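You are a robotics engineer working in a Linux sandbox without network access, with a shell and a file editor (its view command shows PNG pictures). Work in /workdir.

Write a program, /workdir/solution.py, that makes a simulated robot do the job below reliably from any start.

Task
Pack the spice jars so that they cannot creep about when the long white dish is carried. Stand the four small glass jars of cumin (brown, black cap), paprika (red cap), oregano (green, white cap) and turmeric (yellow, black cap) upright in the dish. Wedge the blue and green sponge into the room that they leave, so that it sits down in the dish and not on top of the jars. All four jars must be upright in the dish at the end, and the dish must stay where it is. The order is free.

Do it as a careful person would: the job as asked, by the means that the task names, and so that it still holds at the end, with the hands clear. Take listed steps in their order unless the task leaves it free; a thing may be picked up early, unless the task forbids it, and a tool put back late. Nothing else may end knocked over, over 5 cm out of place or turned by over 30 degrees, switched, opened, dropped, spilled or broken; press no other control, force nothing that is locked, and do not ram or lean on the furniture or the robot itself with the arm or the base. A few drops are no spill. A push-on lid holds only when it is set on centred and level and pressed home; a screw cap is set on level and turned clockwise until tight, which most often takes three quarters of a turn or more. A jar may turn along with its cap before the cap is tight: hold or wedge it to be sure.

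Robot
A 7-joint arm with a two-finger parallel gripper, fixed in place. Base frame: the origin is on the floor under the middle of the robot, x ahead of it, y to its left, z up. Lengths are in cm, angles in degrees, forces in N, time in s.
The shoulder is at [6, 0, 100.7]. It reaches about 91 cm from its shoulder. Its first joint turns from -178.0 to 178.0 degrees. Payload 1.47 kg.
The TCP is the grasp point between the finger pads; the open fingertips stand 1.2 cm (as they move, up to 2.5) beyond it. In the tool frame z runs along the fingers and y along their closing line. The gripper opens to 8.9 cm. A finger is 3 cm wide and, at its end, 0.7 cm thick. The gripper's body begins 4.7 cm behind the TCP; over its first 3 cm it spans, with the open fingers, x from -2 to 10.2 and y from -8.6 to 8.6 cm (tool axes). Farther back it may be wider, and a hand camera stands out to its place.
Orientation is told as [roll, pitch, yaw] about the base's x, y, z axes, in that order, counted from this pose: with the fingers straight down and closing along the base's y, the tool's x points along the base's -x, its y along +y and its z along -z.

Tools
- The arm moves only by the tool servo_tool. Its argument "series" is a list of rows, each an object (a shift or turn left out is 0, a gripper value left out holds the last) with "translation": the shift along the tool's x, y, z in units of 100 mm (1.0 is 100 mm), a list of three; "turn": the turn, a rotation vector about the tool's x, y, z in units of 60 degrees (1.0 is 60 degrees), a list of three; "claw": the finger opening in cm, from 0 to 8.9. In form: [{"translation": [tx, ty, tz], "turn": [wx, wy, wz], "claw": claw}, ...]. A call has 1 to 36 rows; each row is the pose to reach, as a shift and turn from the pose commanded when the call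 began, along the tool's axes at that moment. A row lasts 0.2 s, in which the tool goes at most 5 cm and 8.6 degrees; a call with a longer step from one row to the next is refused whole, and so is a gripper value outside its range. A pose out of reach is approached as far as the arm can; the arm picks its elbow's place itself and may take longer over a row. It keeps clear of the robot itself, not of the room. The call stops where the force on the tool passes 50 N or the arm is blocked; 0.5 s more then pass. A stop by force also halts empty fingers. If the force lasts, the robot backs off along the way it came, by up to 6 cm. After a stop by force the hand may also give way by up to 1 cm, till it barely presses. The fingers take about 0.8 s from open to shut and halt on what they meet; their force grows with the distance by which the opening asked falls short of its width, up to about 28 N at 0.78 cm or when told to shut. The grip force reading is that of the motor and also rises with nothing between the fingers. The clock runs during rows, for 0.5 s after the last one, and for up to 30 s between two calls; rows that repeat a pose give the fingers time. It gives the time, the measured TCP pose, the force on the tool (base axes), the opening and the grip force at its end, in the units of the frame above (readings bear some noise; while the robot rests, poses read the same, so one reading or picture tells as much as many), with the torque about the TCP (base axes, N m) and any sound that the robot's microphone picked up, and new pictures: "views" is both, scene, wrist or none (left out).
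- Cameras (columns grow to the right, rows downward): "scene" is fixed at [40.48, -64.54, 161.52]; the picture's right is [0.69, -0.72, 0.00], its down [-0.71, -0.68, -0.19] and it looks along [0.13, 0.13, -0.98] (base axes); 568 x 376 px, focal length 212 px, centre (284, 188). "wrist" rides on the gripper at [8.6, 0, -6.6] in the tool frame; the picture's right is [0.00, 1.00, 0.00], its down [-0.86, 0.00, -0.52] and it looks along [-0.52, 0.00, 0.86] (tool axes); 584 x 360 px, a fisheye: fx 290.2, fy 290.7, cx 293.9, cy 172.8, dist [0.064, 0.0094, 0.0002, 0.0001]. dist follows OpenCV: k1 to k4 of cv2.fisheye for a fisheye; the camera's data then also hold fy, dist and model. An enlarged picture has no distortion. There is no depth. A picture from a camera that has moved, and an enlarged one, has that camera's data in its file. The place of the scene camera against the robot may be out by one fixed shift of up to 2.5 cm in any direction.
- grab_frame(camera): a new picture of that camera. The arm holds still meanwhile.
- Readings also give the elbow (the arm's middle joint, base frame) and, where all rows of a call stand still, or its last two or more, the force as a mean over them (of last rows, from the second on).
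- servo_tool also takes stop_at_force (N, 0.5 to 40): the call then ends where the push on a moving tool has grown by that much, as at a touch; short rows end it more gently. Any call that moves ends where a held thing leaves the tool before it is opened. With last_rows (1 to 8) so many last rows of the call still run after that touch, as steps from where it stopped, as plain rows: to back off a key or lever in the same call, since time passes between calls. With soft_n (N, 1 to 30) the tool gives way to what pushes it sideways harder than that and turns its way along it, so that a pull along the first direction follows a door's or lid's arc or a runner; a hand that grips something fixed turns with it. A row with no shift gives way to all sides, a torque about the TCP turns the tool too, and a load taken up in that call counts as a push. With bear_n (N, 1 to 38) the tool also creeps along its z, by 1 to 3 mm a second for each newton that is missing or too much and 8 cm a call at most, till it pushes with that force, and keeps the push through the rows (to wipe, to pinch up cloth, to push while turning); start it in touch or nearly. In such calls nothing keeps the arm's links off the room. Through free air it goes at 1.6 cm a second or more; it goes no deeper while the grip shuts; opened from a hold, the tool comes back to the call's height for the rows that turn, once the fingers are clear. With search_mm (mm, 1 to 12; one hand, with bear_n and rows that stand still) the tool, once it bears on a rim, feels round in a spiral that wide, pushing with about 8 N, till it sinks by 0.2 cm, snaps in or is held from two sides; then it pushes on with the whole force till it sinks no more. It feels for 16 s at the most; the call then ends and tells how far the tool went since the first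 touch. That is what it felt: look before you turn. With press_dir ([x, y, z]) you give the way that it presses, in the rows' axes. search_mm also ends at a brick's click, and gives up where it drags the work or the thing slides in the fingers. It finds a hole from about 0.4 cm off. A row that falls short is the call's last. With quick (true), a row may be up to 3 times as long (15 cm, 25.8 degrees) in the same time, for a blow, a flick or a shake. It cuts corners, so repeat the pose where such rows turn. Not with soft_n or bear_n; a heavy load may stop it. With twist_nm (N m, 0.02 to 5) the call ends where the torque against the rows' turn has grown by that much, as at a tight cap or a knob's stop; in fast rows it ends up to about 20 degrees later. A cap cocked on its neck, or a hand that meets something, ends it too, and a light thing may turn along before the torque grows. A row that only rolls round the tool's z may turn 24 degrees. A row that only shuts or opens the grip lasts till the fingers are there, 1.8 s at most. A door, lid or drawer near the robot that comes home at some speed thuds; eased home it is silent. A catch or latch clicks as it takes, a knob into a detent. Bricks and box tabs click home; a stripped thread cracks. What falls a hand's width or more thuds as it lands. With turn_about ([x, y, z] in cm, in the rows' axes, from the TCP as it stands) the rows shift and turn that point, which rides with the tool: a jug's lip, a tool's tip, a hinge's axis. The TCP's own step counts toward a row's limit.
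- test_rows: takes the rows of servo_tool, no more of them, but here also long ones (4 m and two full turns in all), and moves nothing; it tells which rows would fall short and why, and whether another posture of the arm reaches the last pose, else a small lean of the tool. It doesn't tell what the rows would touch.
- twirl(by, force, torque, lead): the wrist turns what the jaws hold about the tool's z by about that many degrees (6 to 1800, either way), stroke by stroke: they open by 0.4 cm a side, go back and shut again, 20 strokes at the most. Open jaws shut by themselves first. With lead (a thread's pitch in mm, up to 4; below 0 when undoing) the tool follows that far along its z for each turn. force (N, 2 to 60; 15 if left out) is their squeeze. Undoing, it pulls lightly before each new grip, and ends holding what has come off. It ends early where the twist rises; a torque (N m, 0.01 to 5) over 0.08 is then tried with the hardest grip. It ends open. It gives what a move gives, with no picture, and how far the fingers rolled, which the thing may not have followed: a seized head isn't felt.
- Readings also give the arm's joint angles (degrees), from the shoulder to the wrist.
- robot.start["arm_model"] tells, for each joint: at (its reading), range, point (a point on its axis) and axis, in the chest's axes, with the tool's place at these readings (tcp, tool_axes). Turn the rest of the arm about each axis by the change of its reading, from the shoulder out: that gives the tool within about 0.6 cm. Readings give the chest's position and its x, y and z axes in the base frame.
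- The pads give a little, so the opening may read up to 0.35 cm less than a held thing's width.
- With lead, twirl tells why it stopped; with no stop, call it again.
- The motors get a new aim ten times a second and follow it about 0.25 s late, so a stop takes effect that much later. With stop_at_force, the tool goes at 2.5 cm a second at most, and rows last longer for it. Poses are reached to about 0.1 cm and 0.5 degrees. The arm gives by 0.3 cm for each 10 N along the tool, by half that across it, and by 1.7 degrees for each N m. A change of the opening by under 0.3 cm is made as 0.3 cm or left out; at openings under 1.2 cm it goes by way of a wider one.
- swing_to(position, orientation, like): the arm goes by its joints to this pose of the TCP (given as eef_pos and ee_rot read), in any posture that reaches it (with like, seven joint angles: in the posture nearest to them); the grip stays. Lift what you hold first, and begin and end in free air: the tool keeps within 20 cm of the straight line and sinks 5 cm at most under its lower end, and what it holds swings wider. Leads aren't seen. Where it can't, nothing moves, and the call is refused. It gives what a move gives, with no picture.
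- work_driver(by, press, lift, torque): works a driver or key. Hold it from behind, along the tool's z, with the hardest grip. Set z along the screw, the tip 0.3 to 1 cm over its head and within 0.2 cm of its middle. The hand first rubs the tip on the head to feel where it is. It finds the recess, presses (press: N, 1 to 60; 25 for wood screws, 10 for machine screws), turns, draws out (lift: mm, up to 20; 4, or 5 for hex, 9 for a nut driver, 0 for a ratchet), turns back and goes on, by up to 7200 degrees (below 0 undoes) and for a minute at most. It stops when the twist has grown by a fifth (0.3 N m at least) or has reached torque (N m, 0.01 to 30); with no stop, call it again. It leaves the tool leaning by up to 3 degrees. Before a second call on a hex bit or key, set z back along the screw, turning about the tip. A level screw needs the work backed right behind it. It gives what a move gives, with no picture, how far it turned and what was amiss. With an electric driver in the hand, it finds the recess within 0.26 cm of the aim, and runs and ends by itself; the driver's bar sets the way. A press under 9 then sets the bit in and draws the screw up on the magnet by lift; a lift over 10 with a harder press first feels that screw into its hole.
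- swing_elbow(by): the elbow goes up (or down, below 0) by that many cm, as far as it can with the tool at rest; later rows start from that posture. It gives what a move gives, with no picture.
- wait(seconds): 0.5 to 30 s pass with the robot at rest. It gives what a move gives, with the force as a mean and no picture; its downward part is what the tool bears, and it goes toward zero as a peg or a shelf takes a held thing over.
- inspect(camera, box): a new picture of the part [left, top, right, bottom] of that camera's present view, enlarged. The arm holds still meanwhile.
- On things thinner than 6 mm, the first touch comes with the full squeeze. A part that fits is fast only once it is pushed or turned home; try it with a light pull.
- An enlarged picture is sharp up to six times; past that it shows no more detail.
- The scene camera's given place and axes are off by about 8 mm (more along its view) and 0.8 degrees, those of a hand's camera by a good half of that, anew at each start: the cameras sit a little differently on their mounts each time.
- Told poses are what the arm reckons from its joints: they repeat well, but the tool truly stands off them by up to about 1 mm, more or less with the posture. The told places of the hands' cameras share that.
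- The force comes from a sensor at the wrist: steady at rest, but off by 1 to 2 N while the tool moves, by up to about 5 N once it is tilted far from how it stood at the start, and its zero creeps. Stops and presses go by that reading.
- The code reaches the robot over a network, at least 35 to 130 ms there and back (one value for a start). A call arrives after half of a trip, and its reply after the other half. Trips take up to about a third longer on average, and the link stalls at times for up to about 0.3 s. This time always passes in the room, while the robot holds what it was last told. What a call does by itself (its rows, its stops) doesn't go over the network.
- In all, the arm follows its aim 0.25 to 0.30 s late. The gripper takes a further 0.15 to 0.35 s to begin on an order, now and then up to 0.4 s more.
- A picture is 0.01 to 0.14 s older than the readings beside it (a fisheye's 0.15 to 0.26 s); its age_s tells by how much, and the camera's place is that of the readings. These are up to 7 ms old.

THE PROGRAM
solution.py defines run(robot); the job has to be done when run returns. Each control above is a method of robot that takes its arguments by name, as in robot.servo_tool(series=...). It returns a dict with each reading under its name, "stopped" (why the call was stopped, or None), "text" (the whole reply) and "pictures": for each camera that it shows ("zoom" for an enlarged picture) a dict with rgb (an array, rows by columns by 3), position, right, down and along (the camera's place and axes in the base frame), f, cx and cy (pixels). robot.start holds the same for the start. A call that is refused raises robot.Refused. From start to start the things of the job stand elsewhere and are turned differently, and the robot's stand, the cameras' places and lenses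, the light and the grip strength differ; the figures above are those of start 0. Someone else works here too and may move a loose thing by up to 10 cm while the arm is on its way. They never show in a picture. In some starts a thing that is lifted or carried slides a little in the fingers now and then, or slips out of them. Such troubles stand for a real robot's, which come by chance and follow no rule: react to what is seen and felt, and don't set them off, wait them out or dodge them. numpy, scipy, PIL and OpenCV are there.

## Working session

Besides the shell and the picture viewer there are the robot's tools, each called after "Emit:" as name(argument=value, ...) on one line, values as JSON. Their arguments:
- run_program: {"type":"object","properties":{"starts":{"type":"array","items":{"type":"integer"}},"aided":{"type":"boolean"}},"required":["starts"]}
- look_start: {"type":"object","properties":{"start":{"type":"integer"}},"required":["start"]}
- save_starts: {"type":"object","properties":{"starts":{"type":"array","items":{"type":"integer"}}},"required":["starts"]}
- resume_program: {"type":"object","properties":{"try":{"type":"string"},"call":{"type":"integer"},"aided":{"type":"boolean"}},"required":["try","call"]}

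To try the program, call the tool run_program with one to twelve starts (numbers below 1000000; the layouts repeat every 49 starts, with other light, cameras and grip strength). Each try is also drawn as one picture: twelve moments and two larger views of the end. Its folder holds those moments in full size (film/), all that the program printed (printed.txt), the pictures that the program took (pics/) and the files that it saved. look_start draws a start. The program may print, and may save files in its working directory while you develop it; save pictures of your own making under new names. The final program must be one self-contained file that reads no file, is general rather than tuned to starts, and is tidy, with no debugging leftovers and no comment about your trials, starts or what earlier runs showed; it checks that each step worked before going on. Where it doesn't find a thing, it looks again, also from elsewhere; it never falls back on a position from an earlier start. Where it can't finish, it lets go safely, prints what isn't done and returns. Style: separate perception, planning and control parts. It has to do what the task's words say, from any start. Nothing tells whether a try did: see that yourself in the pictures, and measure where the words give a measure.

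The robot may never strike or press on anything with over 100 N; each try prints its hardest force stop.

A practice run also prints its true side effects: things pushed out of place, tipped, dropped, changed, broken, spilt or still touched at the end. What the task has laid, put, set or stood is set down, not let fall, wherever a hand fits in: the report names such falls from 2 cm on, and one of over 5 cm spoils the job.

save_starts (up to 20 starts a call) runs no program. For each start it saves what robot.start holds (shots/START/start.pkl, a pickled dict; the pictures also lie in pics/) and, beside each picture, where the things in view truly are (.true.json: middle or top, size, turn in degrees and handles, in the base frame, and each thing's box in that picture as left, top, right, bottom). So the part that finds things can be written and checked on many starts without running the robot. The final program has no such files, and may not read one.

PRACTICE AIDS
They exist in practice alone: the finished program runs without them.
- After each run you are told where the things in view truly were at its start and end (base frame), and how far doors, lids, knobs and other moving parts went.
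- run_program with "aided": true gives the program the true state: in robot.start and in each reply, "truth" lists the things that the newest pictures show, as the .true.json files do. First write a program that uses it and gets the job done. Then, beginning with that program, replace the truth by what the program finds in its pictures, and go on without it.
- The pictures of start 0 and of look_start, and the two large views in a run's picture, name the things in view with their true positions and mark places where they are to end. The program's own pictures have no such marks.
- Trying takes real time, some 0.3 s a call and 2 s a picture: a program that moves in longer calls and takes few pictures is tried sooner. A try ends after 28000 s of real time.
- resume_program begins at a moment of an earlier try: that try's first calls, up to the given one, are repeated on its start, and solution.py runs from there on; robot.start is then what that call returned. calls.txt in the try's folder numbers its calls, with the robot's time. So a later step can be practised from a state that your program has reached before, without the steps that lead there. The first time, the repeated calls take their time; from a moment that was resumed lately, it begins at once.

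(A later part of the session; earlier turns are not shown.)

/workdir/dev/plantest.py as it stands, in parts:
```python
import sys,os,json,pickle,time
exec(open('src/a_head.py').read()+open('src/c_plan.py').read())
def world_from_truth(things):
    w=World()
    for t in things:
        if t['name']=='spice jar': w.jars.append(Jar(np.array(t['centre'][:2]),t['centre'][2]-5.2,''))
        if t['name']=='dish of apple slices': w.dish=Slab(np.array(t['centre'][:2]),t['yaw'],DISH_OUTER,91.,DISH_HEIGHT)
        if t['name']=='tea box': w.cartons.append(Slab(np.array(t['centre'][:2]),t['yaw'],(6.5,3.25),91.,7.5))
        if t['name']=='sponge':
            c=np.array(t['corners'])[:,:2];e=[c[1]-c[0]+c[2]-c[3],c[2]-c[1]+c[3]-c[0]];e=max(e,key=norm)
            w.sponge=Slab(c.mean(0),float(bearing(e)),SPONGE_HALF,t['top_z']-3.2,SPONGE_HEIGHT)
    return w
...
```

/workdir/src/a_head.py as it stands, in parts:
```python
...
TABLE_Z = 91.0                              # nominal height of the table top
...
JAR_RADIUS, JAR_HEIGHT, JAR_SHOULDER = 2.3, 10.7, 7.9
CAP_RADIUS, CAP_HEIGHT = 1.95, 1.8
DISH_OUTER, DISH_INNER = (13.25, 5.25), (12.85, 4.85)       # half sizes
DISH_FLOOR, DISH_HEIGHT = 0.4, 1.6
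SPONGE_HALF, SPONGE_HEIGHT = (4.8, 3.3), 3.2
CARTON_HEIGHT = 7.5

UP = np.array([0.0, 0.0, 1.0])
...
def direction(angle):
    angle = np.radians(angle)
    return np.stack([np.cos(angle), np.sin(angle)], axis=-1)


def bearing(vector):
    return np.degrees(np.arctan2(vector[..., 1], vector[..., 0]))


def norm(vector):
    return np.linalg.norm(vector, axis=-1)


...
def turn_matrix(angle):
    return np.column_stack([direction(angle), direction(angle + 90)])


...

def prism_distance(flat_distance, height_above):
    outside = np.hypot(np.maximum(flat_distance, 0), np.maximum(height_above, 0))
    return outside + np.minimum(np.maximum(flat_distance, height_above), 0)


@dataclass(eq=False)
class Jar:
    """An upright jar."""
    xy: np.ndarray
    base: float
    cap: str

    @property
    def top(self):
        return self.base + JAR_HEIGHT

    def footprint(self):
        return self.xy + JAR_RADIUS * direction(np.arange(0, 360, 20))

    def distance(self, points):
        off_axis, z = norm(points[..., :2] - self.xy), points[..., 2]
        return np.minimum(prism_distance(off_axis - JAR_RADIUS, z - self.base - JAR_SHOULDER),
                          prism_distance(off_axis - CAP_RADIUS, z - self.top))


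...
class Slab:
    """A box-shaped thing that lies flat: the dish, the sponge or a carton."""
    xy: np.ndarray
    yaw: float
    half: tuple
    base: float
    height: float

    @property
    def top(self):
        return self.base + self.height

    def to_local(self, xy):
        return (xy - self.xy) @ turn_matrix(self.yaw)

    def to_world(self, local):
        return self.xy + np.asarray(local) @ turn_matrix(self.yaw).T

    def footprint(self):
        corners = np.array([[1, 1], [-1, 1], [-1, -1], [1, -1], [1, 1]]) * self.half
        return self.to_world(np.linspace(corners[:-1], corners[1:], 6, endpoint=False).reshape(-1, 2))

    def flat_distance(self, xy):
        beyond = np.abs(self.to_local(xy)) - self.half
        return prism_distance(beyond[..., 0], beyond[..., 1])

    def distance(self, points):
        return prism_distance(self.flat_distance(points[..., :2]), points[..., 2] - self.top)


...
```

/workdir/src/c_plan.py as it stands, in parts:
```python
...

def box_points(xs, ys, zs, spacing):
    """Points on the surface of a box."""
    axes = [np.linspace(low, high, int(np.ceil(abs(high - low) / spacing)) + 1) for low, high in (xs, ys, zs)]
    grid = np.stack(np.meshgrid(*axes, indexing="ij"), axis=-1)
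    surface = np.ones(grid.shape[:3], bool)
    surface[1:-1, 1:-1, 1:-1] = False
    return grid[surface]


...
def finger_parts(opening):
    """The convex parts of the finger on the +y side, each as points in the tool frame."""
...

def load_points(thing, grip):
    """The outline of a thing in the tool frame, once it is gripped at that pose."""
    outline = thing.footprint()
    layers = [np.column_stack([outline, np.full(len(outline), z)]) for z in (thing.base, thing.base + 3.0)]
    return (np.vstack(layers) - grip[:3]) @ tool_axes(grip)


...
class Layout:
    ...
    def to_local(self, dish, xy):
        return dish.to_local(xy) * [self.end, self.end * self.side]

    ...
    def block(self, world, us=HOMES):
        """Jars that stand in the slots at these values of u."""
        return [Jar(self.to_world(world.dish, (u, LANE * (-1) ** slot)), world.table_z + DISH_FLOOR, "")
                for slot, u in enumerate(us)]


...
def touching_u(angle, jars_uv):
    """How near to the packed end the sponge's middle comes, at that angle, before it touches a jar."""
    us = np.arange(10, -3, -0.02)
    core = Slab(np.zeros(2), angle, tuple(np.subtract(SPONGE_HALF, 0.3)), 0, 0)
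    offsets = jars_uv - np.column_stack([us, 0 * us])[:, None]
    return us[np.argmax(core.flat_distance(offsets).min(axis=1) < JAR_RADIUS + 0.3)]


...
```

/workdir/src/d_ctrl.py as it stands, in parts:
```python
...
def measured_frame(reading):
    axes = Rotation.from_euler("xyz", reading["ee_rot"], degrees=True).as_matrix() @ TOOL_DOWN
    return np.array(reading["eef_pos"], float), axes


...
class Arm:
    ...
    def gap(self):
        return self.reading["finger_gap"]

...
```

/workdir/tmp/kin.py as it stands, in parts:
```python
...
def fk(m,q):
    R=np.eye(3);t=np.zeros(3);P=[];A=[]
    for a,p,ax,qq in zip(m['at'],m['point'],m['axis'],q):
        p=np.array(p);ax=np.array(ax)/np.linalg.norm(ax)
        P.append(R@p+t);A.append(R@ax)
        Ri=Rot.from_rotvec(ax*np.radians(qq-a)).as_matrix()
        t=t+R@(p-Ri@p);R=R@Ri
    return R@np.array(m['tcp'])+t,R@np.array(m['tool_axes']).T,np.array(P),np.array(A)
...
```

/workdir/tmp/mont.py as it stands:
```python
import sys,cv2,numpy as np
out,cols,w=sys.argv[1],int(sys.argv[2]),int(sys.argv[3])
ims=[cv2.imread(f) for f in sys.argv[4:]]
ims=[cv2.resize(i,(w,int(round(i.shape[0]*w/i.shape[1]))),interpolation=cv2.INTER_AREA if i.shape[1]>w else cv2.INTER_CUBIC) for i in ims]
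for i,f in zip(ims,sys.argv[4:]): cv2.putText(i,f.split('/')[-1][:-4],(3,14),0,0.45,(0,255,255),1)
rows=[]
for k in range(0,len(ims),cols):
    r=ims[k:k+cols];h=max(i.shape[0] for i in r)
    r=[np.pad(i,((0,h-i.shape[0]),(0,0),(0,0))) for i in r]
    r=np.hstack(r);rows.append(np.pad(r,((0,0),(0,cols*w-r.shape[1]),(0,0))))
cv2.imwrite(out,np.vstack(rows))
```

View /workdir/tmp/m.png

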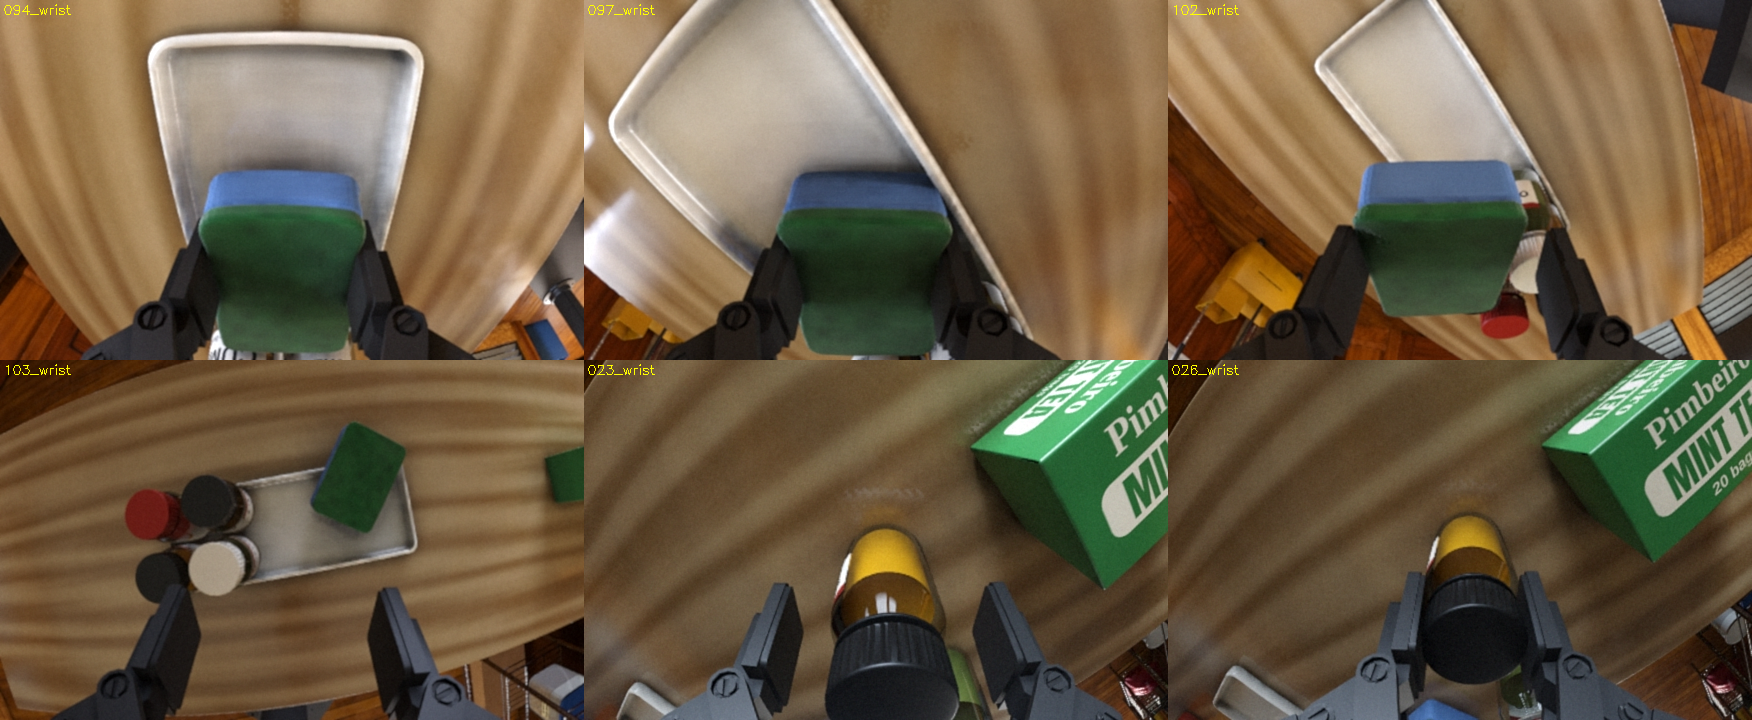

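```bash
cd /workdir && cat tmp/kin.py | head -30; python3 - <<'E'
import pickle,glob,json,numpy as np
for d in sorted(glob.glob('runs/0*/record.pkl')):
    r=pickle.load(open(d,'rb'));st=int(d.split('start')[1].split('/')[0])
    if not r: continue
    t0=json.load(open(f'shots/{st}/pics/000_scene.true.json'))['things']
    out=[]
    for t in t0:
        if t['name'] in('spice jar','sponge','dish of apple slices','tea box'):
            seen=[x['clock'] for x in r if any(u['name']==t['name'] and np.linalg.norm(np.subtract(u['centre'],t['centre']))<.3 for u in x['truth'])]
            out.append((t['name'][:5],seen[-1] if seen else None))
    q=np.array([x['joint angles'] for x in r])
    print(st,out,'q3',q[:,2].min(),q[:,2].max(),'q7',q[:,6].min(),q[:,6].max())
E
```

```text
import pickle,os
import numpy as np
from scipy.spatial.transform import Rotation as Rot
np.set_printoptions(precision=2,suppress=True,linewidth=160)
ids=sorted(int(d) for d in os.listdir('shots') if os.path.exists(f'shots/{d}/start.pkl'))
def fk(m,q):
    R=np.eye(3);t=np.zeros(3);P=[];A=[]
    for a,p,ax,qq in zip(m['at'],m['point'],m['axis'],q):
        p=np.array(p);ax=np.array(ax)/np.linalg.norm(ax)
        P.append(R@p+t);A.append(R@ax)
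        Ri=Rot.from_rotvec(ax*np.radians(qq-a)).as_matrix()
        t=t+R@(p-Ri@p);R=R@Ri
    return R@np.array(m['tcp'])+t,R@np.array(m['tool_axes']).T,np.array(P),np.array(A)
for i in ids[:14]:
    s=pickle.load(open(f'shots/{i}/start.pkl','rb'))
    print(i,s['joint angles'],s['eef_pos'],s['elbow'],s['arm_model']['range'][1],s['arm_model']['range'][5])
s=pickle.load(open(f'shots/0/start.pkl','rb'));m=s['arm_model']
for x in fk(m,np.zeros(7)): print(x)
s=pickle.load(open(f'shots/5/start.pkl','rb'));m=s['arm_model']
for x in fk(m,np.zeros(7)): print(x)
3 [('spice', 77.8), ('spice', 49.6), ('spice', 142.1), ('spice', 108.7), ('spong', 175.0), ('dish ', 203.8)] q3 -122.0 0.5 q7 -119.5 103.3
9 [('spice', 49.8), ('spice', 78.2), ('spice', 136.7), ('spice', 108.0), ('spong', 168.1), ('dish ', 196.7)] q3 -57.3 29.1 q7 -107.9 106.7
0 [('spice', 58.0), ('spice', 86.4), ('spice', 148.9), ('spice', 118.3), ('spong', 185.6), ('dish ', 211.4)] q3 -97.9 7.3 q7 -90.2 104.4
1 [('spice', 51.7), ('spice', 80.5), ('spice', 141.7), ('spice', 110.7), ('spong', 173.4), ('dish ', 199.2)] q3 -37.2 43.1 q7 -104.7 104.2
10 [('spice', 51.6), ('spice', 78.9), ('spice', 140.8), ('spice', 112.0), ('spong', 172.1), ('dish ', 199.4)] q3 -64.7 25.4 q7 -109.4 105.3
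11 [('spice', 51.4), ('spice', 79.6), ('spice', 111.8), ('spice', 140.3), ('spong', 172.9), ('dish ', 197.8)] q3 -98.5 37.1 q7 -84.0 102.9
12 [('spice', 97.9), ('spice', 55.1), ('spice', 97.9), ('spice', 97.9), ('spong', 97.9), ('dish ', 97.9)] q3 -31.6 48.5 q7 -99.1 91.9
16 [('spice', 79.2), ('spice', 49.8), ('spice', 149.5), ('spice', 117.1), ('spong', 185.1), ('dish ', 214.2)] q3 -106.2 32.8 q7 -87.3 96.4
4 [('spice', 88.1), ('spice', 55.1), ('spice', 99.4), ('spice', 99.4), ('spong', 99.4), ('dish ', 88.1)] q3 -26.8 49.8 q7 -104.0 102.3
5 [('spice', 78.9), ('spice', 50.1), ('spice', 136.9), ('spice', 107.6), ('spong', 170.7), ('dish ', 195.7)] q3 -54.2 22.1 q7 -108.7 107.5
6 [('spice', 68.7), ('spice', 68.7), ('spice', 68.7), ('spice', 68.7), ('spong', 68.7), ('dish ', 68.7)] q3 -43.7 30.0 q7 -106.3 105.8
7 [('spice', 108.5), ('spice', 50.7), ('spice', 137.6), ('spice', 77.8), ('spong', 168.5), ('dish ', 192.8)] q3 -46.5 36.7 q7 -114.3 105.4
8 [('spice', 49.8), ('spice', 78.9), ('spice', 110.8), ('spice', 140.7), ('spong', 175.3), ('dish ', 202.2)] q3 -49.4 32.6 q7 -93.9 99.7
```

```bash
cd /workdir && python3 - <<'E'
import pickle,glob,json,numpy as np
src=open('tmp/kin.py').read().split('for i in ids')[0];exec(src)
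for d in sorted(glob.glob('runs/0*/record.pkl')):
    r=pickle.load(open(d,'rb'));st=int(d.split('start')[1].split('/')[0])
    if not r: continue
    m=pickle.load(open(f'shots/{st}/start.pkl','rb'))['arm_model']
    rows=[]
    for x in r:
        tcp,R,P,A=fk(m,x['joint angles']);e=P[3];w=P[5];S=np.array([6,0,0.])
        line=(w-S)/np.linalg.norm(w-S);up=np.array([0,0,1.]);up=up-line*line[2];up/=np.linalg.norm(up)
        off=e-S-line*((e-S)@line);sw=np.degrees(np.arctan2(np.cross(up,off)@line,up@off))
        rows.append((e[2]+100.7,sw,np.hypot(*(e-S)[:2]),w[2]+100.7))
    rows=np.array(rows);k=rows[:,0].argmin()
    print(st,'lowest elbow',rows[k],'swivel',rows[:,1].min().round(),rows[:,1].max().round(), rows[::4,1].round())
E
```

```text
3 lowest elbow [121.08 -37.61  21.69 123.82] swivel -39.0 88.0 [ -2.  88.  40.  40.  34. -28. -39.  20.  21. -32.   3. -15.]
9 lowest elbow [115.11 -36.38  26.04 117.08] swivel -36.0 87.0 [ -3.  87.  15. -14. -20. -18. -12. -25.   9. -27.   2. -12.]
0 lowest elbow [119.46 -14.13  23.11 123.7 ] swivel -32.0 64.0 [ 64. -32.  28. -12.  -2. -26.  -3. -15.   5. -19.   2. -19.]
1 lowest elbow [119.44 -13.55  23.12 121.37] swivel -23.0 70.0 [-23.  70.   7. -11.  -4. -20.   3. -13.   1. -12.   5.  -8.]
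10 lowest elbow [118.59  11.68  23.79 131.33] swivel -22.0 71.0 [-22.  71.  12.   7.  -1.  -3.  -1.  -0.  -6.   9.  -3.   0.]
11 lowest elbow [120.59 -13.53  22.15 131.29] swivel -20.0 73.0 [-20.  73.  22.  -3.   4. -12.   0.   5. -12.  -2.  -3.   4.]
12 lowest elbow [117.08 -10.65  24.85 120.99] swivel -31.0 64.0 [ 64. -31.  16. -10.   3. -12. -10.]
16 lowest elbow [116.93   9.44  24.95 126.72] swivel -50.0 82.0 [-12.  82.  21. -32. -26. -21.   5. -42.  31. -36.  26. -50.]
4 lowest elbow [117.47  -7.97  24.59 121.31] swivel -37.0 63.0 [-37.  63.  12.  -8.  -1.   4.  -1.]
5 lowest elbow [115.65 -22.52  25.74 114.29] swivel -36.0 88.0 [ -5.  88.  12. -23.   7. -13.   3. -28.  -4. -27.  -9. -36.]
6 lowest elbow [119.52  -8.49  23.06 123.76] swivel -24.0 77.0 [-16.  77.  18.  -9.  -9.]
7 lowest elbow [115.1   25.93  26.05 131.3 ] swivel -14.0 85.0 [ -8.  85.  26. -14. -14.  -3.  12.  -5.   6.  -3.  16.  -0.]
8 lowest elbow [115.16  18.02  26.02 131.19] swivel -25.0 90.0 [ -0.  90.  18. -10.   9. -23.   7.  -0.  11.  -0.   4.  -8.]
```

```bash
cd /workdir && cat > src/b_perc.py <<'E'

# =============================================================================
# Perception
# =============================================================================

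class View:
    """A picture of the hand camera, with the pose of the tool that carried it."""

    def __init__(self, reading, mount):
        picture = reading["pictures"]["wrist"]
        self.image = picture["rgb"].astype(np.float32)
        self.focal = np.array([picture["f"], picture["fy"]])
        self.middle = np.array([picture["cx"], picture["cy"]])
        self.distortion = np.asarray(picture["dist"], float)
        self.told_position = np.asarray(picture["position"], float)
        self.told_axes = np.column_stack([picture[key] for key in ("right", "down", "along")])
        self.tcp, self.tool_axes = measured_frame(reading)
        self.remount(mount)

    def remount(self, mount):
        """Corrects the camera's place by a shift and a turn (radians) along its own axes."""
        self.position = self.told_position + self.told_axes @ mount[:3]
        self.axes = self.told_axes @ Rotation.from_rotvec(mount[3:]).as_matrix()

    def project(self, points):
        local = (points - self.position) @ self.axes
        off_axis = np.maximum(norm(local[..., :2]), 1e-9)
        angle = np.arctan2(off_axis, local[..., 2])
        bent = angle * np.polyval([*self.distortion[::-1], 1.0], angle ** 2)
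        return self.middle + self.focal * local[..., :2] * (bent / off_axis)[..., None]

    def sample(self, image, points, outside=0):
        pixels = self.project(points).astype(np.float32)
        grid = pixels.reshape(-1, pixels.shape[-2], 2)
        values = cv2.remap(image, grid, None, cv2.INTER_LINEAR, borderValue=(outside,) * 3)
        return values.reshape(points.shape[:-1] + image.shape[2:])
E
cat > dev/lib.py <<'E'
import sys,os,json,pickle,time,glob
def log(*a): print(*a)
exec(''.join(open(f'/workdir/src/{n}.py').read() for n in('a_head','b_perc','c_plan','d_ctrl')))
np.set_printoptions(precision=2,suppress=True,linewidth=170)
def records(pat='runs/0*'):
    for d in sorted(glob.glob(pat+'/record.pkl')):
        r=pickle.load(open(d,'rb'))
        if r: yield d.split('/')[1],r
def sponge_yaw(t):
    c=np.array(t['corners'])[:,:2];e=[c[1]-c[0]+c[2]-c[3],c[2]-c[1]+c[3]-c[0]]
    return float(bearing(max(e,key=norm)))
E
cat > tmp/col.py <<'E'
exec(open('dev/lib.py').read())
import collections
S=collections.defaultdict(list)
for name,r in records():
    for x in r:
        if x['held']!='NoneType' or x['eef_pos'][2]<105: continue
        v=View(x,np.zeros(6))
        def add(k,pts):
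            px=v.project(pts)
            if px.min()<3 or px[:,0].max()>580 or px[:,1].max()>215: return
            S[k].append(np.median(v.sample(v.image,pts[None])[0],axis=0))
        ring=direction(np.arange(0,360,45.))
        for t in x['truth']:
            if 'centre' not in t: continue
            c=np.array(t['centre'])
            mk=lambda r,z:np.column_stack([c[:2]+r*ring,np.full(8,z)])
            if t['name']=='spice jar':
                add('cap',mk(.6,c[2]+5.5))
            if t['name']=='sponge': add('sponge',mk(1.5,94.2));add('table',mk(9,91))
            if t['name']=='dish of apple slices' and x['clock']<50: add('dish',mk(2.5,91.4))
            if t['name']=='tea box':
                add('tea',np.column_stack([c[:2]+np.array([[5.6,2.4],[-5.6,2.4],[5.6,-2.4],[-5.6,-2.4]])@turn_matrix(t['yaw']).T,np.full(4,98.5)]))
c=np.array(S.pop('cap'));red=c[:,1]<.5*c[:,0];S['red']=c[red];c=c[~red];print(np.histogram(c.mean(1),bins=np.arange(0,261,10))[0]);S['black']=c[c.mean(1)<105];S['white']=c[c.mean(1)>=105]
for k,c in S.items():
    c=np.array(c);q=lambda a:np.percentile(a,[0,3,50,97,100])
    print(f'{k:7}',len(c),'max',q(c.max(1)).round(),'g/r',q((c[:,1]+3)/(c[:,0]+3)),'b/r',q((c[:,2]+3)/(c[:,0]+3)),'b/g',q((c[:,2]+3)/(c[:,1]+3)))
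E
python3 tmp/col.py; python3 tmp/mont.py tmp/m.png 4 480 $(for s in 0 1 4 5 6 7 8 10 11 12 16; do ls runs/010_start$s/pics/*_wrist.png | sed -n '4p'; done) $(for s in 0 1 7 8 10 11 16; do ls runs/010_start$s/pics/*_wrist.png | tail -1; done) $(for s in 1 8; do ls runs/010_start$s/pics/*_wrist.png | tail -2|head -1; done)
```

```text
[ 0 73 67 32  8 10  4  2  4  3  2  3  7 10 11 21 16 11  4  6  3  3  0  0  0  0]
sponge  79 max [ 33.  33.  53.  81. 181.] g/r [0.94 1.56 1.92 2.08 2.13] b/r [0.88 0.95 1.12 1.25 1.26] b/g [0.53 0.53 0.59 0.69 0.93]
dish    78 max [115. 118. 158. 206. 245.] g/r [0.89 0.9  0.94 0.98 0.99] b/r [0.79 0.8  0.87 0.93 0.95] b/g [0.87 0.88 0.93 0.97 0.98]
table   9 max [ 81.  83.  97. 139. 144.] g/r [0.69 0.71 0.77 0.85 0.86] b/r [0.42 0.43 0.55 0.62 0.63] b/g [0.6  0.6  0.71 0.75 0.76]
tea     4 max [84. 84. 86. 88. 88.] g/r [2.11 2.13 2.36 2.65 2.68] b/r [0.98 0.99 1.14 1.4  1.42] b/g [0.46 0.46 0.48 0.53 0.53]
red     119 max [ 59.  77. 106. 152. 186.] g/r [0.18 0.19 0.24 0.45 0.49] b/r [0.1  0.13 0.19 0.39 0.46] b/g [0.49 0.6  0.79 0.97 0.98]
black   204 max [ 12.  15.  25.  89. 144.] g/r [0.52 0.8  0.93 1.04 1.07] b/r [0.36 0.67 0.87 1.13 1.19] b/g [0.66 0.81 0.94 1.1  1.13]
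white   96 max [121. 126. 167. 222. 228.] g/r [0.86 0.88 0.95 1.   1.04] b/r [0.76 0.77 0.88 1.   1.19] b/g [0.87 0.87 0.94 1.   1.14]
```

View /workdir/tmp/m.png

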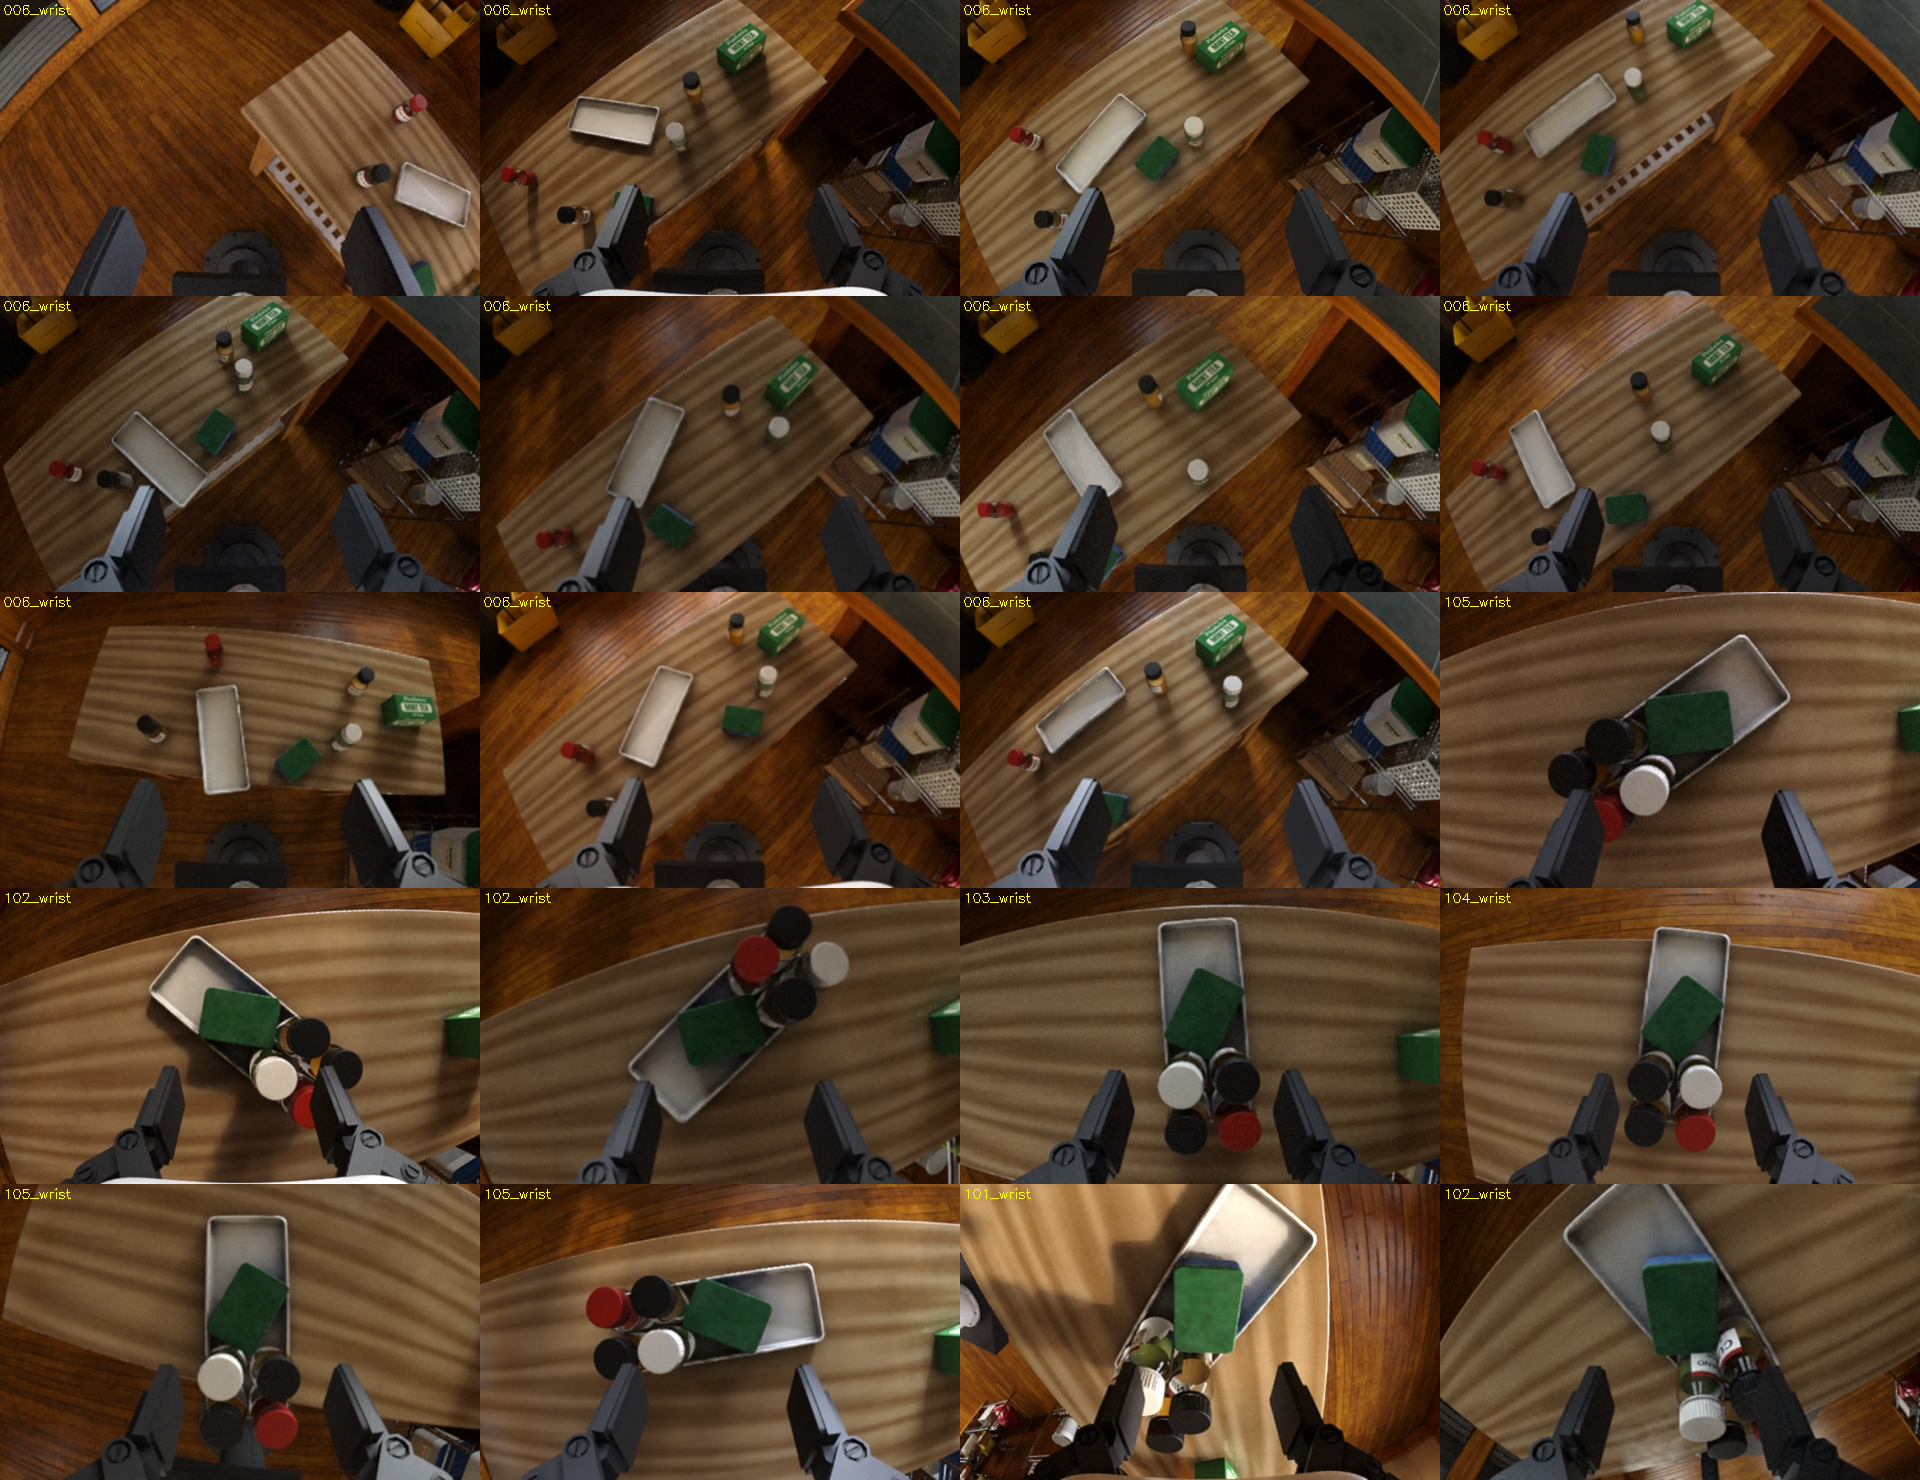

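```bash
cd /workdir && python3 - <<'E'
p='src/a_head.py';s=open(p).read()
s=s.replace('''CARTON_HEIGHT = 7.5
''','''CARTON_HALF, CARTON_HEIGHT = (6.5, 3.25), 7.5
SLAB_SIZES = {"dish": (DISH_OUTER, DISH_HEIGHT), "sponge": (SPONGE_HALF, SPONGE_HEIGHT),
              "carton": (CARTON_HALF, CARTON_HEIGHT)}
''')
s=s.replace('''    """An upright jar."""
    xy: np.ndarray
    base: float
    cap: str
''','''    """An upright jar."""
    xy: np.ndarray
    base: float
    yaw: float = 0.0
    kind: str = "jar"
''')
s=s.replace('''    yaw: float
    half: tuple
    base: float
    height: float

    @property
    def top(self):
        return self.base + self.height
''','''    base: float
    yaw: float
    kind: str

    @property
    def half(self):
        return np.array(SLAB_SIZES[self.kind][0])

    @property
    def top(self):
        return self.base + SLAB_SIZES[self.kind][1]
''')
s=s.replace('''    def flat_distance(self, xy):
        beyond = np.abs(self.to_local(xy)) - self.half
        return prism_distance(beyond[..., 0], beyond[..., 1])
''','''    def flat_distance(self, xy):
        return rectangle_distance(self.to_local(xy), self.half)
''')
s=s.replace('''@dataclass(eq=False)
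class Jar:''','''def rectangle_distance(local, half):
    beyond = np.abs(local) - half
    return prism_distance(beyond[..., 0], beyond[..., 1])


@dataclass(eq=False)
class Jar:''')
open(p,'w').write(s)
p='src/c_plan.py';s=open(p).read()
s=s.replace('world.table_z + DISH_FLOOR, "")','world.table_z + DISH_FLOOR)')
s=s.replace('''    core = Slab(np.zeros(2), angle, tuple(np.subtract(SPONGE_HALF, 0.3)), 0, 0)
    offsets = jars_uv - np.column_stack([us, 0 * us])[:, None]
    return us[np.argmax(core.flat_distance(offsets).min(axis=1) < JAR_RADIUS + 0.3)]''','''    offsets = (jars_uv - np.column_stack([us, 0 * us])[:, None]) @ turn_matrix(angle)
    distances = rectangle_distance(offsets, np.subtract(SPONGE_HALF, 0.3)) - 0.3
    return us[np.argmax(distances.min(axis=1) < JAR_RADIUS)]''')
s=s.replace("for z in (thing.base, thing.base + 3.0)]","for z in np.linspace(thing.base, thing.top, 3)]")
# the hand's shape is shared by perception and planning
i=s.index('def box_points');j=s.index('def load_points')
hand=s[i:j];s=s[:i]+s[j:]
open(p,'w').write(s)
p='src/a_head.py';s=open(p).read()
s=s.replace('def prism_distance(',hand+'def prism_distance(',1)
open(p,'w').write(s)
p='dev/plantest.py';s=open(p).read()
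s=s.replace("t['centre'][2]-5.2,''))","t['centre'][2]-5.2))").replace("t['yaw'],DISH_OUTER,91.,DISH_HEIGHT)","91.,t['yaw'],'dish')").replace("t['yaw'],(6.5,3.25),91.,7.5)","91.,t['yaw'],'carton')").replace("float(bearing(e)),SPONGE_HALF,t['top_z']-3.2,SPONGE_HEIGHT)","t['top_z']-3.2,float(bearing(e)),'sponge')")
open(p,'w').write(s)
E
cat > src/b_perc.py <<'E'

# =============================================================================
# Perception
# =============================================================================

# For each kind: how far under its top its outline lies, and how far down its colour goes.
OUTLINE_DEPTHS = {"jar": (0.0, 2.0), "dish": (0.15, 0.15), "sponge": (0.0, 0.8), "carton": (0.0, CARTON_HEIGHT)}
MOUNT_DOUBT = np.array([0.6, 0.6, 0.6, 0.01, 0.01, 0.01])
SEEN, ABSENT = 0.55, 0.35                   # shares of an outline that shows where it should


def ramp(value, low, high):
    return np.clip((value - low) / (high - low), 0, 1)


def at_height(xy, z):
    return np.stack(np.broadcast_arrays(xy[..., 0], xy[..., 1], z), axis=-1)


class View:
    """A picture of the hand camera, with the hand as it stood. load is what it held, in the tool frame."""

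    def __init__(self, reading, mount, load=None):
        picture = reading["pictures"]["wrist"]
        self.focal = np.array([picture["f"], picture["fy"]])
        self.middle = np.array([picture["cx"], picture["cy"]])
        self.distortion = np.asarray(picture["dist"], float)
        self.told_position = np.asarray(picture["position"], float)
        self.told_axes = np.column_stack([picture[key] for key in ("right", "down", "along")])

        self.image = cv2.GaussianBlur(picture["rgb"].astype(np.float32), (0, 0), 0.7)
        self.tone = np.log(self.image + 12)
        red, green, blue = np.moveaxis(self.image + 4, -1, 0)
        brightness = (red + green + blue) / 3
        neutral = ramp(blue / red, 0.58, 0.78) * ramp(green / red, 1.35, 1.15)
        self.colours = {
            "green": ramp(green / np.maximum(red, blue), 1.1, 1.4),
            "blue": ramp(blue / red, 1.3, 1.6) * ramp(blue / green, 1.1, 1.3),
            "red": ramp(green / red, 0.55, 0.42) * ramp(blue / green, 0.42, 0.55),
            "black": neutral * ramp(brightness / np.median(brightness), 1.7, 1.1),
            "white": neutral * ramp(brightness / np.median(brightness), 0.7, 1.3)}

        tcp, axes = measured_frame(reading)
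        parts = [part * [1, side, 1] for part in finger_parts(reading["finger_gap"]) for side in (1, -1)]
        parts.append(box_points((-2.5, 2.5), (-5.4, 5.4), (-5.0, -4.2), 1.0))
        self.hand = [tcp + part @ axes.T for part in parts + ([] if load is None else [load])]
        self.remount(mount)

    def camera(self, mount):
        """The camera's place and axes, if it sits off by a shift and a turn (radians) along its own axes."""
        return (self.told_position + self.told_axes @ mount[:3],
                self.told_axes @ Rotation.from_rotvec(mount[3:]).as_matrix())

    def remount(self, mount):
        self.position, self.axes = self.camera(mount)
        covered = np.zeros(self.image.shape[:2], np.uint8)
        for part in self.hand:
            cv2.fillConvexPoly(covered, cv2.convexHull(self.project(part).astype(np.int32)), 1)
        self.free = 1.0 - cv2.dilate(covered, np.ones((15, 15), np.uint8)).astype(np.float32)
        self.free[[0, 1, -2, -1]] = self.free[:, [0, 1, -2, -1]] = 0

    def project(self, points):
        local = (points - self.position) @ self.axes
        off_axis = np.maximum(norm(local[..., :2]), 1e-9)
        angle = np.arctan2(off_axis, local[..., 2])
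        bent = angle * np.polyval([*self.distortion[::-1], 1.0], angle ** 2)
        return self.middle + self.focal * local[..., :2] * (bent / off_axis)[..., None]

    def sample(self, points, *images):
        """The images' values where the points (at least two axes of them) show; 0 outside the picture."""
        pixels = self.project(points).astype(np.float32).reshape(-1, points.shape[-2], 2)
        chunks = np.array_split(pixels, len(pixels) // 30000 + 1)
        return [np.concatenate([cv2.remap(image, chunk, None, cv2.INTER_LINEAR) for chunk in chunks])
                .reshape(points.shape[:-1] + image.shape[2:]) for image in images]

    def pixel_size(self, thing):
        """The length that a pixel spans on the thing's top, at the most."""
        sight = at_height(thing.xy, thing.top) - self.position
        return norm(sight) ** 2 / max(-sight[2], 1.0) / self.focal[0]

    def unhidden(self, points, others):
        """Whether the camera sees the points past the other things."""
        sight = self.position - points
        rays = points[:, None] + sight[:, None] / sight[:, None, 2:] * np.arange(0.4, 11, 0.7)[:, None]
        return np.all([np.ones(len(points), bool)] + [other.distance(rays).min(axis=1) > 0.1 for other in others], axis=0)


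def rim(thing):
    """Points along the edge of the thing's top and their outward normals, in its own frame."""
    if thing.kind == "jar":
        normals = direction(np.arange(0, 360, 10.0))
        return CAP_RADIUS * normals, normals
    points, normals = [], []
    for normal in direction(np.arange(0, 360, 90.0)):
        along = np.array([-normal[1], normal[0]])
        straight = np.abs(along) @ thing.half - 1.0
        steps = np.linspace(-straight, straight, int(2 * straight / 0.8) + 2)
        points.append(normal * thing.half + steps[:, None] * along)
        normals.append(np.tile(normal, (len(steps), 1)))
    return np.vstack(points), np.vstack(normals)


def outline(view, thing, xy, yaw):
    """The thing's outline as the camera would see it at the places xy [..., 2]: points and normals."""
    points, normals = (part @ turn_matrix(yaw).T for part in rim(thing))
    points = xy[..., None, :] + points
    side_shows = np.sum((view.position[:2] - points) * normals, axis=-1) > 0
    return at_height(points, thing.top - np.take(OUTLINE_DEPTHS[thing.kind], side_shows * 1)), at_height(normals, 0)


def outline_scores(view, thing, places, yaw, wanted=True):
    """For each place, the share of the outline that shows there, and the share that is in view."""
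    points, normals = outline(view, thing, places, yaw)
    step = normals * max(1.5 * view.pixel_size(thing), 0.15)
    image = view.tone if thing.kind == "jar" else view.colours["white" if thing.kind == "dish" else "green"]
    (inner, inner_free), (outer, outer_free) = (view.sample(points + side * step, image, view.free) for side in (-1, 1))
    if thing.kind == "jar":
        own = view.sample(at_height(places[:, None] + 0.4 * rim(thing)[0][::6], thing.top), image)[0]
        own = own.mean(axis=1, keepdims=True)
        contrast = (norm(outer - own) - norm(inner - own)) / 0.35
    else:
        contrast = (inner - outer) / 0.6
    usable = inner_free * outer_free * wanted
    shown = np.sum(usable * np.clip(contrast, 0, 1), axis=-1)
    return shown / np.maximum(usable.sum(axis=-1), 0.3 * len(normals)), usable.mean(axis=-1)


@dataclass
class Sighting:
    """Rays (camera frame) to the edge of a thing, and how far under its top they meet it."""
    view: View
    thing: object
    rays: np.ndarray
    depths: np.ndarray
    spread: float

    def misfit(self, mount, xy, yaw, top):
        """By how much the rays miss the outline of the thing at that place, in units of their spread."""
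        position, axes = self.view.camera(mount)
        rays = self.rays @ axes.T
        local = (position[:2] + rays[:, :2] * ((top - self.depths - position[2]) / rays[:, 2])[:, None] - xy)
        if self.thing.kind == "jar":
            return (norm(local) - CAP_RADIUS) / self.spread
        return rectangle_distance(local @ turn_matrix(yaw), self.thing.half) / self.spread


def trace(view, thing, guess, wanted):
    """Finds the edge exactly, near the outline of the guess."""
    points, normals = outline(view, thing, guess.xy, guess.yaw)
    pixel = view.pixel_size(thing)
    offsets = np.linspace(-1, 1, 17) * max(2.5 * pixel, 0.3)
    colours, free = view.sample(points[:, None] + offsets[:, None] * normals[:, None], view.image, view.free)
    change = colours[:, 10:14].mean(axis=1) - colours[:, 3:7].mean(axis=1)
    slope = np.gradient(np.sum(colours * change[:, None], axis=-1), axis=1)
    peak = np.maximum(slope - 0.6 * slope.max(axis=1, keepdims=True), 0)
    good = wanted & (free.min(axis=1) > 0.9) & (norm(change) > 10) & (np.abs(np.argmax(slope, axis=1) - 8) < 7)
    edge = points[good] + normals[good] * (peak[good] @ offsets / peak[good].sum(axis=1))[:, None]
    return Sighting(view, thing, (edge - view.position) @ view.axes, thing.top - edge[:, 2], 0.03 + 0.4 * pixel)


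def match(view, thing, others, reach):
    """Looks for the thing within reach of its place.

    Gives the share of its outline that shows (None if too little is in view), the thing as found
    and the sighting.
    """
    wanted = view.unhidden(outline(view, thing, thing.xy, thing.yaw)[0], others)
    if outline_scores(view, thing, thing.xy[None], thing.yaw, wanted)[1][0] < (0.6 if thing.kind == "jar" else 0.33):
        return None, thing, None
    spacing = max(view.pixel_size(thing), 0.15)
    guess, score = thing, 0.0
    for extent, step in ((reach, 1.5 * spacing), (spacing, 0.5 * spacing)):
        steps = np.arange(-np.ceil(extent / step), np.ceil(extent / step) + 1) * step
        shifts = np.stack(np.meshgrid(steps, steps), axis=-1).reshape(-1, 2)
        turns = [0.0] if thing.kind == "jar" else np.degrees(steps / norm(thing.half))
        places = guess.xy + shifts
        scores = np.array([outline_scores(view, thing, places, guess.yaw + turn, wanted)[0] for turn in turns])
        turn, place = np.unravel_index(np.argmax(scores - 0.03 * norm(shifts)), scores.shape)
        guess, score = replace(thing, xy=places[place], yaw=guess.yaw + turns[turn]), scores[turn, place]
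    sighting = trace(view, thing, guess, wanted)
    return (score if len(sighting.rays) >= 12 else 0.0), guess, sighting


def settle(sighting, guess, mount):
    """The place that fits the sighting best; what it leaves open stays as guessed."""
    def misfit(change):
        errors = sighting.misfit(mount, guess.xy + change[:2], guess.yaw + 6 * change[2], guess.top)
        return np.append(errors, change / 0.4)
    change = least_squares(misfit, np.zeros(3), loss="cauchy").x
    return replace(guess, xy=guess.xy + change[:2], yaw=guess.yaw + 6 * change[2])


def calibrate(sightings, mount, table_z):
    """Fits the camera's mount, the table's height and the places of the things to all sightings at once."""
    things = list({id(sighting.thing): sighting.thing for sighting in sightings}.values())

    def misfit(values):
        places = values[7:].reshape(-1, 3)
        errors = [values[:6] / MOUNT_DOUBT, [(values[6] - TABLE_Z) / 2.0], places[:, 2] / 10]
        for sighting in sightings:
            thing, (x, y, turn) = sighting.thing, places[things.index(sighting.thing)]
            error = sighting.misfit(values[:6], np.array([x, y]), thing.yaw + turn, thing.top + values[6] - table_z)
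            errors.append(np.sign(error) * np.sqrt(np.log1p(error ** 2) * 4 / len(error)))
        return np.concatenate(errors)

    start = np.concatenate([mount, [table_z], *[[*thing.xy, 0.0] for thing in things]])
    values = least_squares(misfit, start, x_scale="jac", ftol=1e-4, max_nfev=40).x
    places = {thing: (place[:2], thing.yaw + place[2]) for thing, place in zip(things, values[7:].reshape(-1, 3))}
    return values[:6], values[6], places
E
cat >> dev/lib.py <<'E'
def truth_things(x):
    out=[]
    for t in x['truth']:
        if 'centre' not in t: continue
        xy=np.array(t['centre'][:2],float);n=t['name']
        if n=='spice jar': out.append(Jar(xy,round((t['centre'][2]-5.2)/.2)*.2))
        if n=='dish of apple slices': out.append(Slab(xy,91.,t['yaw'],'dish'))
        if n=='tea box': out.append(Slab(xy,91.,t['yaw'],'carton'))
        if n=='sponge': out.append(Slab(xy,t['top_z']-3.2,sponge_yaw(t),'sponge'))
    return out
E
cat > tmp/cal.py <<'E'
exec(open('dev/lib.py').read())
# reference mounts: caps fixed at their true places
res={}
for name,r in records():
    mount=np.zeros(6);t0=time.time()
    xs=[x for x in r if x['held']=='NoneType' and x['eef_pos'][2]>105]
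    views=[View(x,mount) for x in xs]
    for reach in (1.8,0.5):
        S=[]
        for x,v in zip(xs,views):
            v.remount(mount);T=truth_things(x)
            for t in T:
                if t.kind!='jar' or v.pixel_size(t)>0.3: continue
                sc,g,s=match(v,t,[],reach)
                if sc and sc>SEEN: S.append(s)
        f=lambda m:np.concatenate([s.misfit(m,s.thing.xy,0,s.thing.top) for s in S])
        mount=least_squares(f,mount,loss='soft_l1',x_scale=MOUNT_DOUBT).x
    res[name]=mount
    print(name,len(S),mount[:3],np.degrees(mount[3:]),np.median(np.abs(f(mount))).round(2),round(time.time()-t0))
pickle.dump(res,open('tmp/mounts.pkl','wb'))
E
python3 tmp/cal.py
```

```text
009_start3 54 [ 0.07  0.67 -0.5 ] [ 0.43 -0.24  0.32] 0.96 1
009_start9 53 [-0.06 -0.   -0.77] [ 0.77  0.1  -0.16] 1.04 1
010_start0 40 [ 0.06 -0.17  1.66] [ 0.24 -0.48  0.07] 0.83 1
010_start1 51 [-0.28  0.17 -1.64] [ 0.54  0.02 -0.18] 0.91 1
010_start10 49 [ 0.06 -0.16 -1.48] [ 0.51 -0.02 -0.13] 0.79 1
010_start11 47 [-0.53  0.21  0.14] [ 0.16 -0.11 -0.09] 0.75 1
010_start12 28 [-0.37  0.21 -1.39] [0.17 0.13 0.34] 1.09 0
010_start16 49 [ 0.16  0.35 -0.08] [ 0.42 -0.05  0.01] 0.93 1
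010_start4 31 [0.04 0.13 0.04] [-0.01 -0.19  0.05] 0.79 0
010_start5 56 [ 0.54 -0.02 -0.21] [ 0.47  0.16 -0.36] 0.73 1
010_start6 27 [-0.4  -0.03 -0.49] [0.01 0.04 0.19] 0.72 0
010_start7 54 [-0.67 -0.21  0.31] [ 0.06 -0.05 -0.21] 0.91 1
010_start8 47 [0.03 0.25 0.12] [ 0.15 -0.37  0.05] 0.95 1
```

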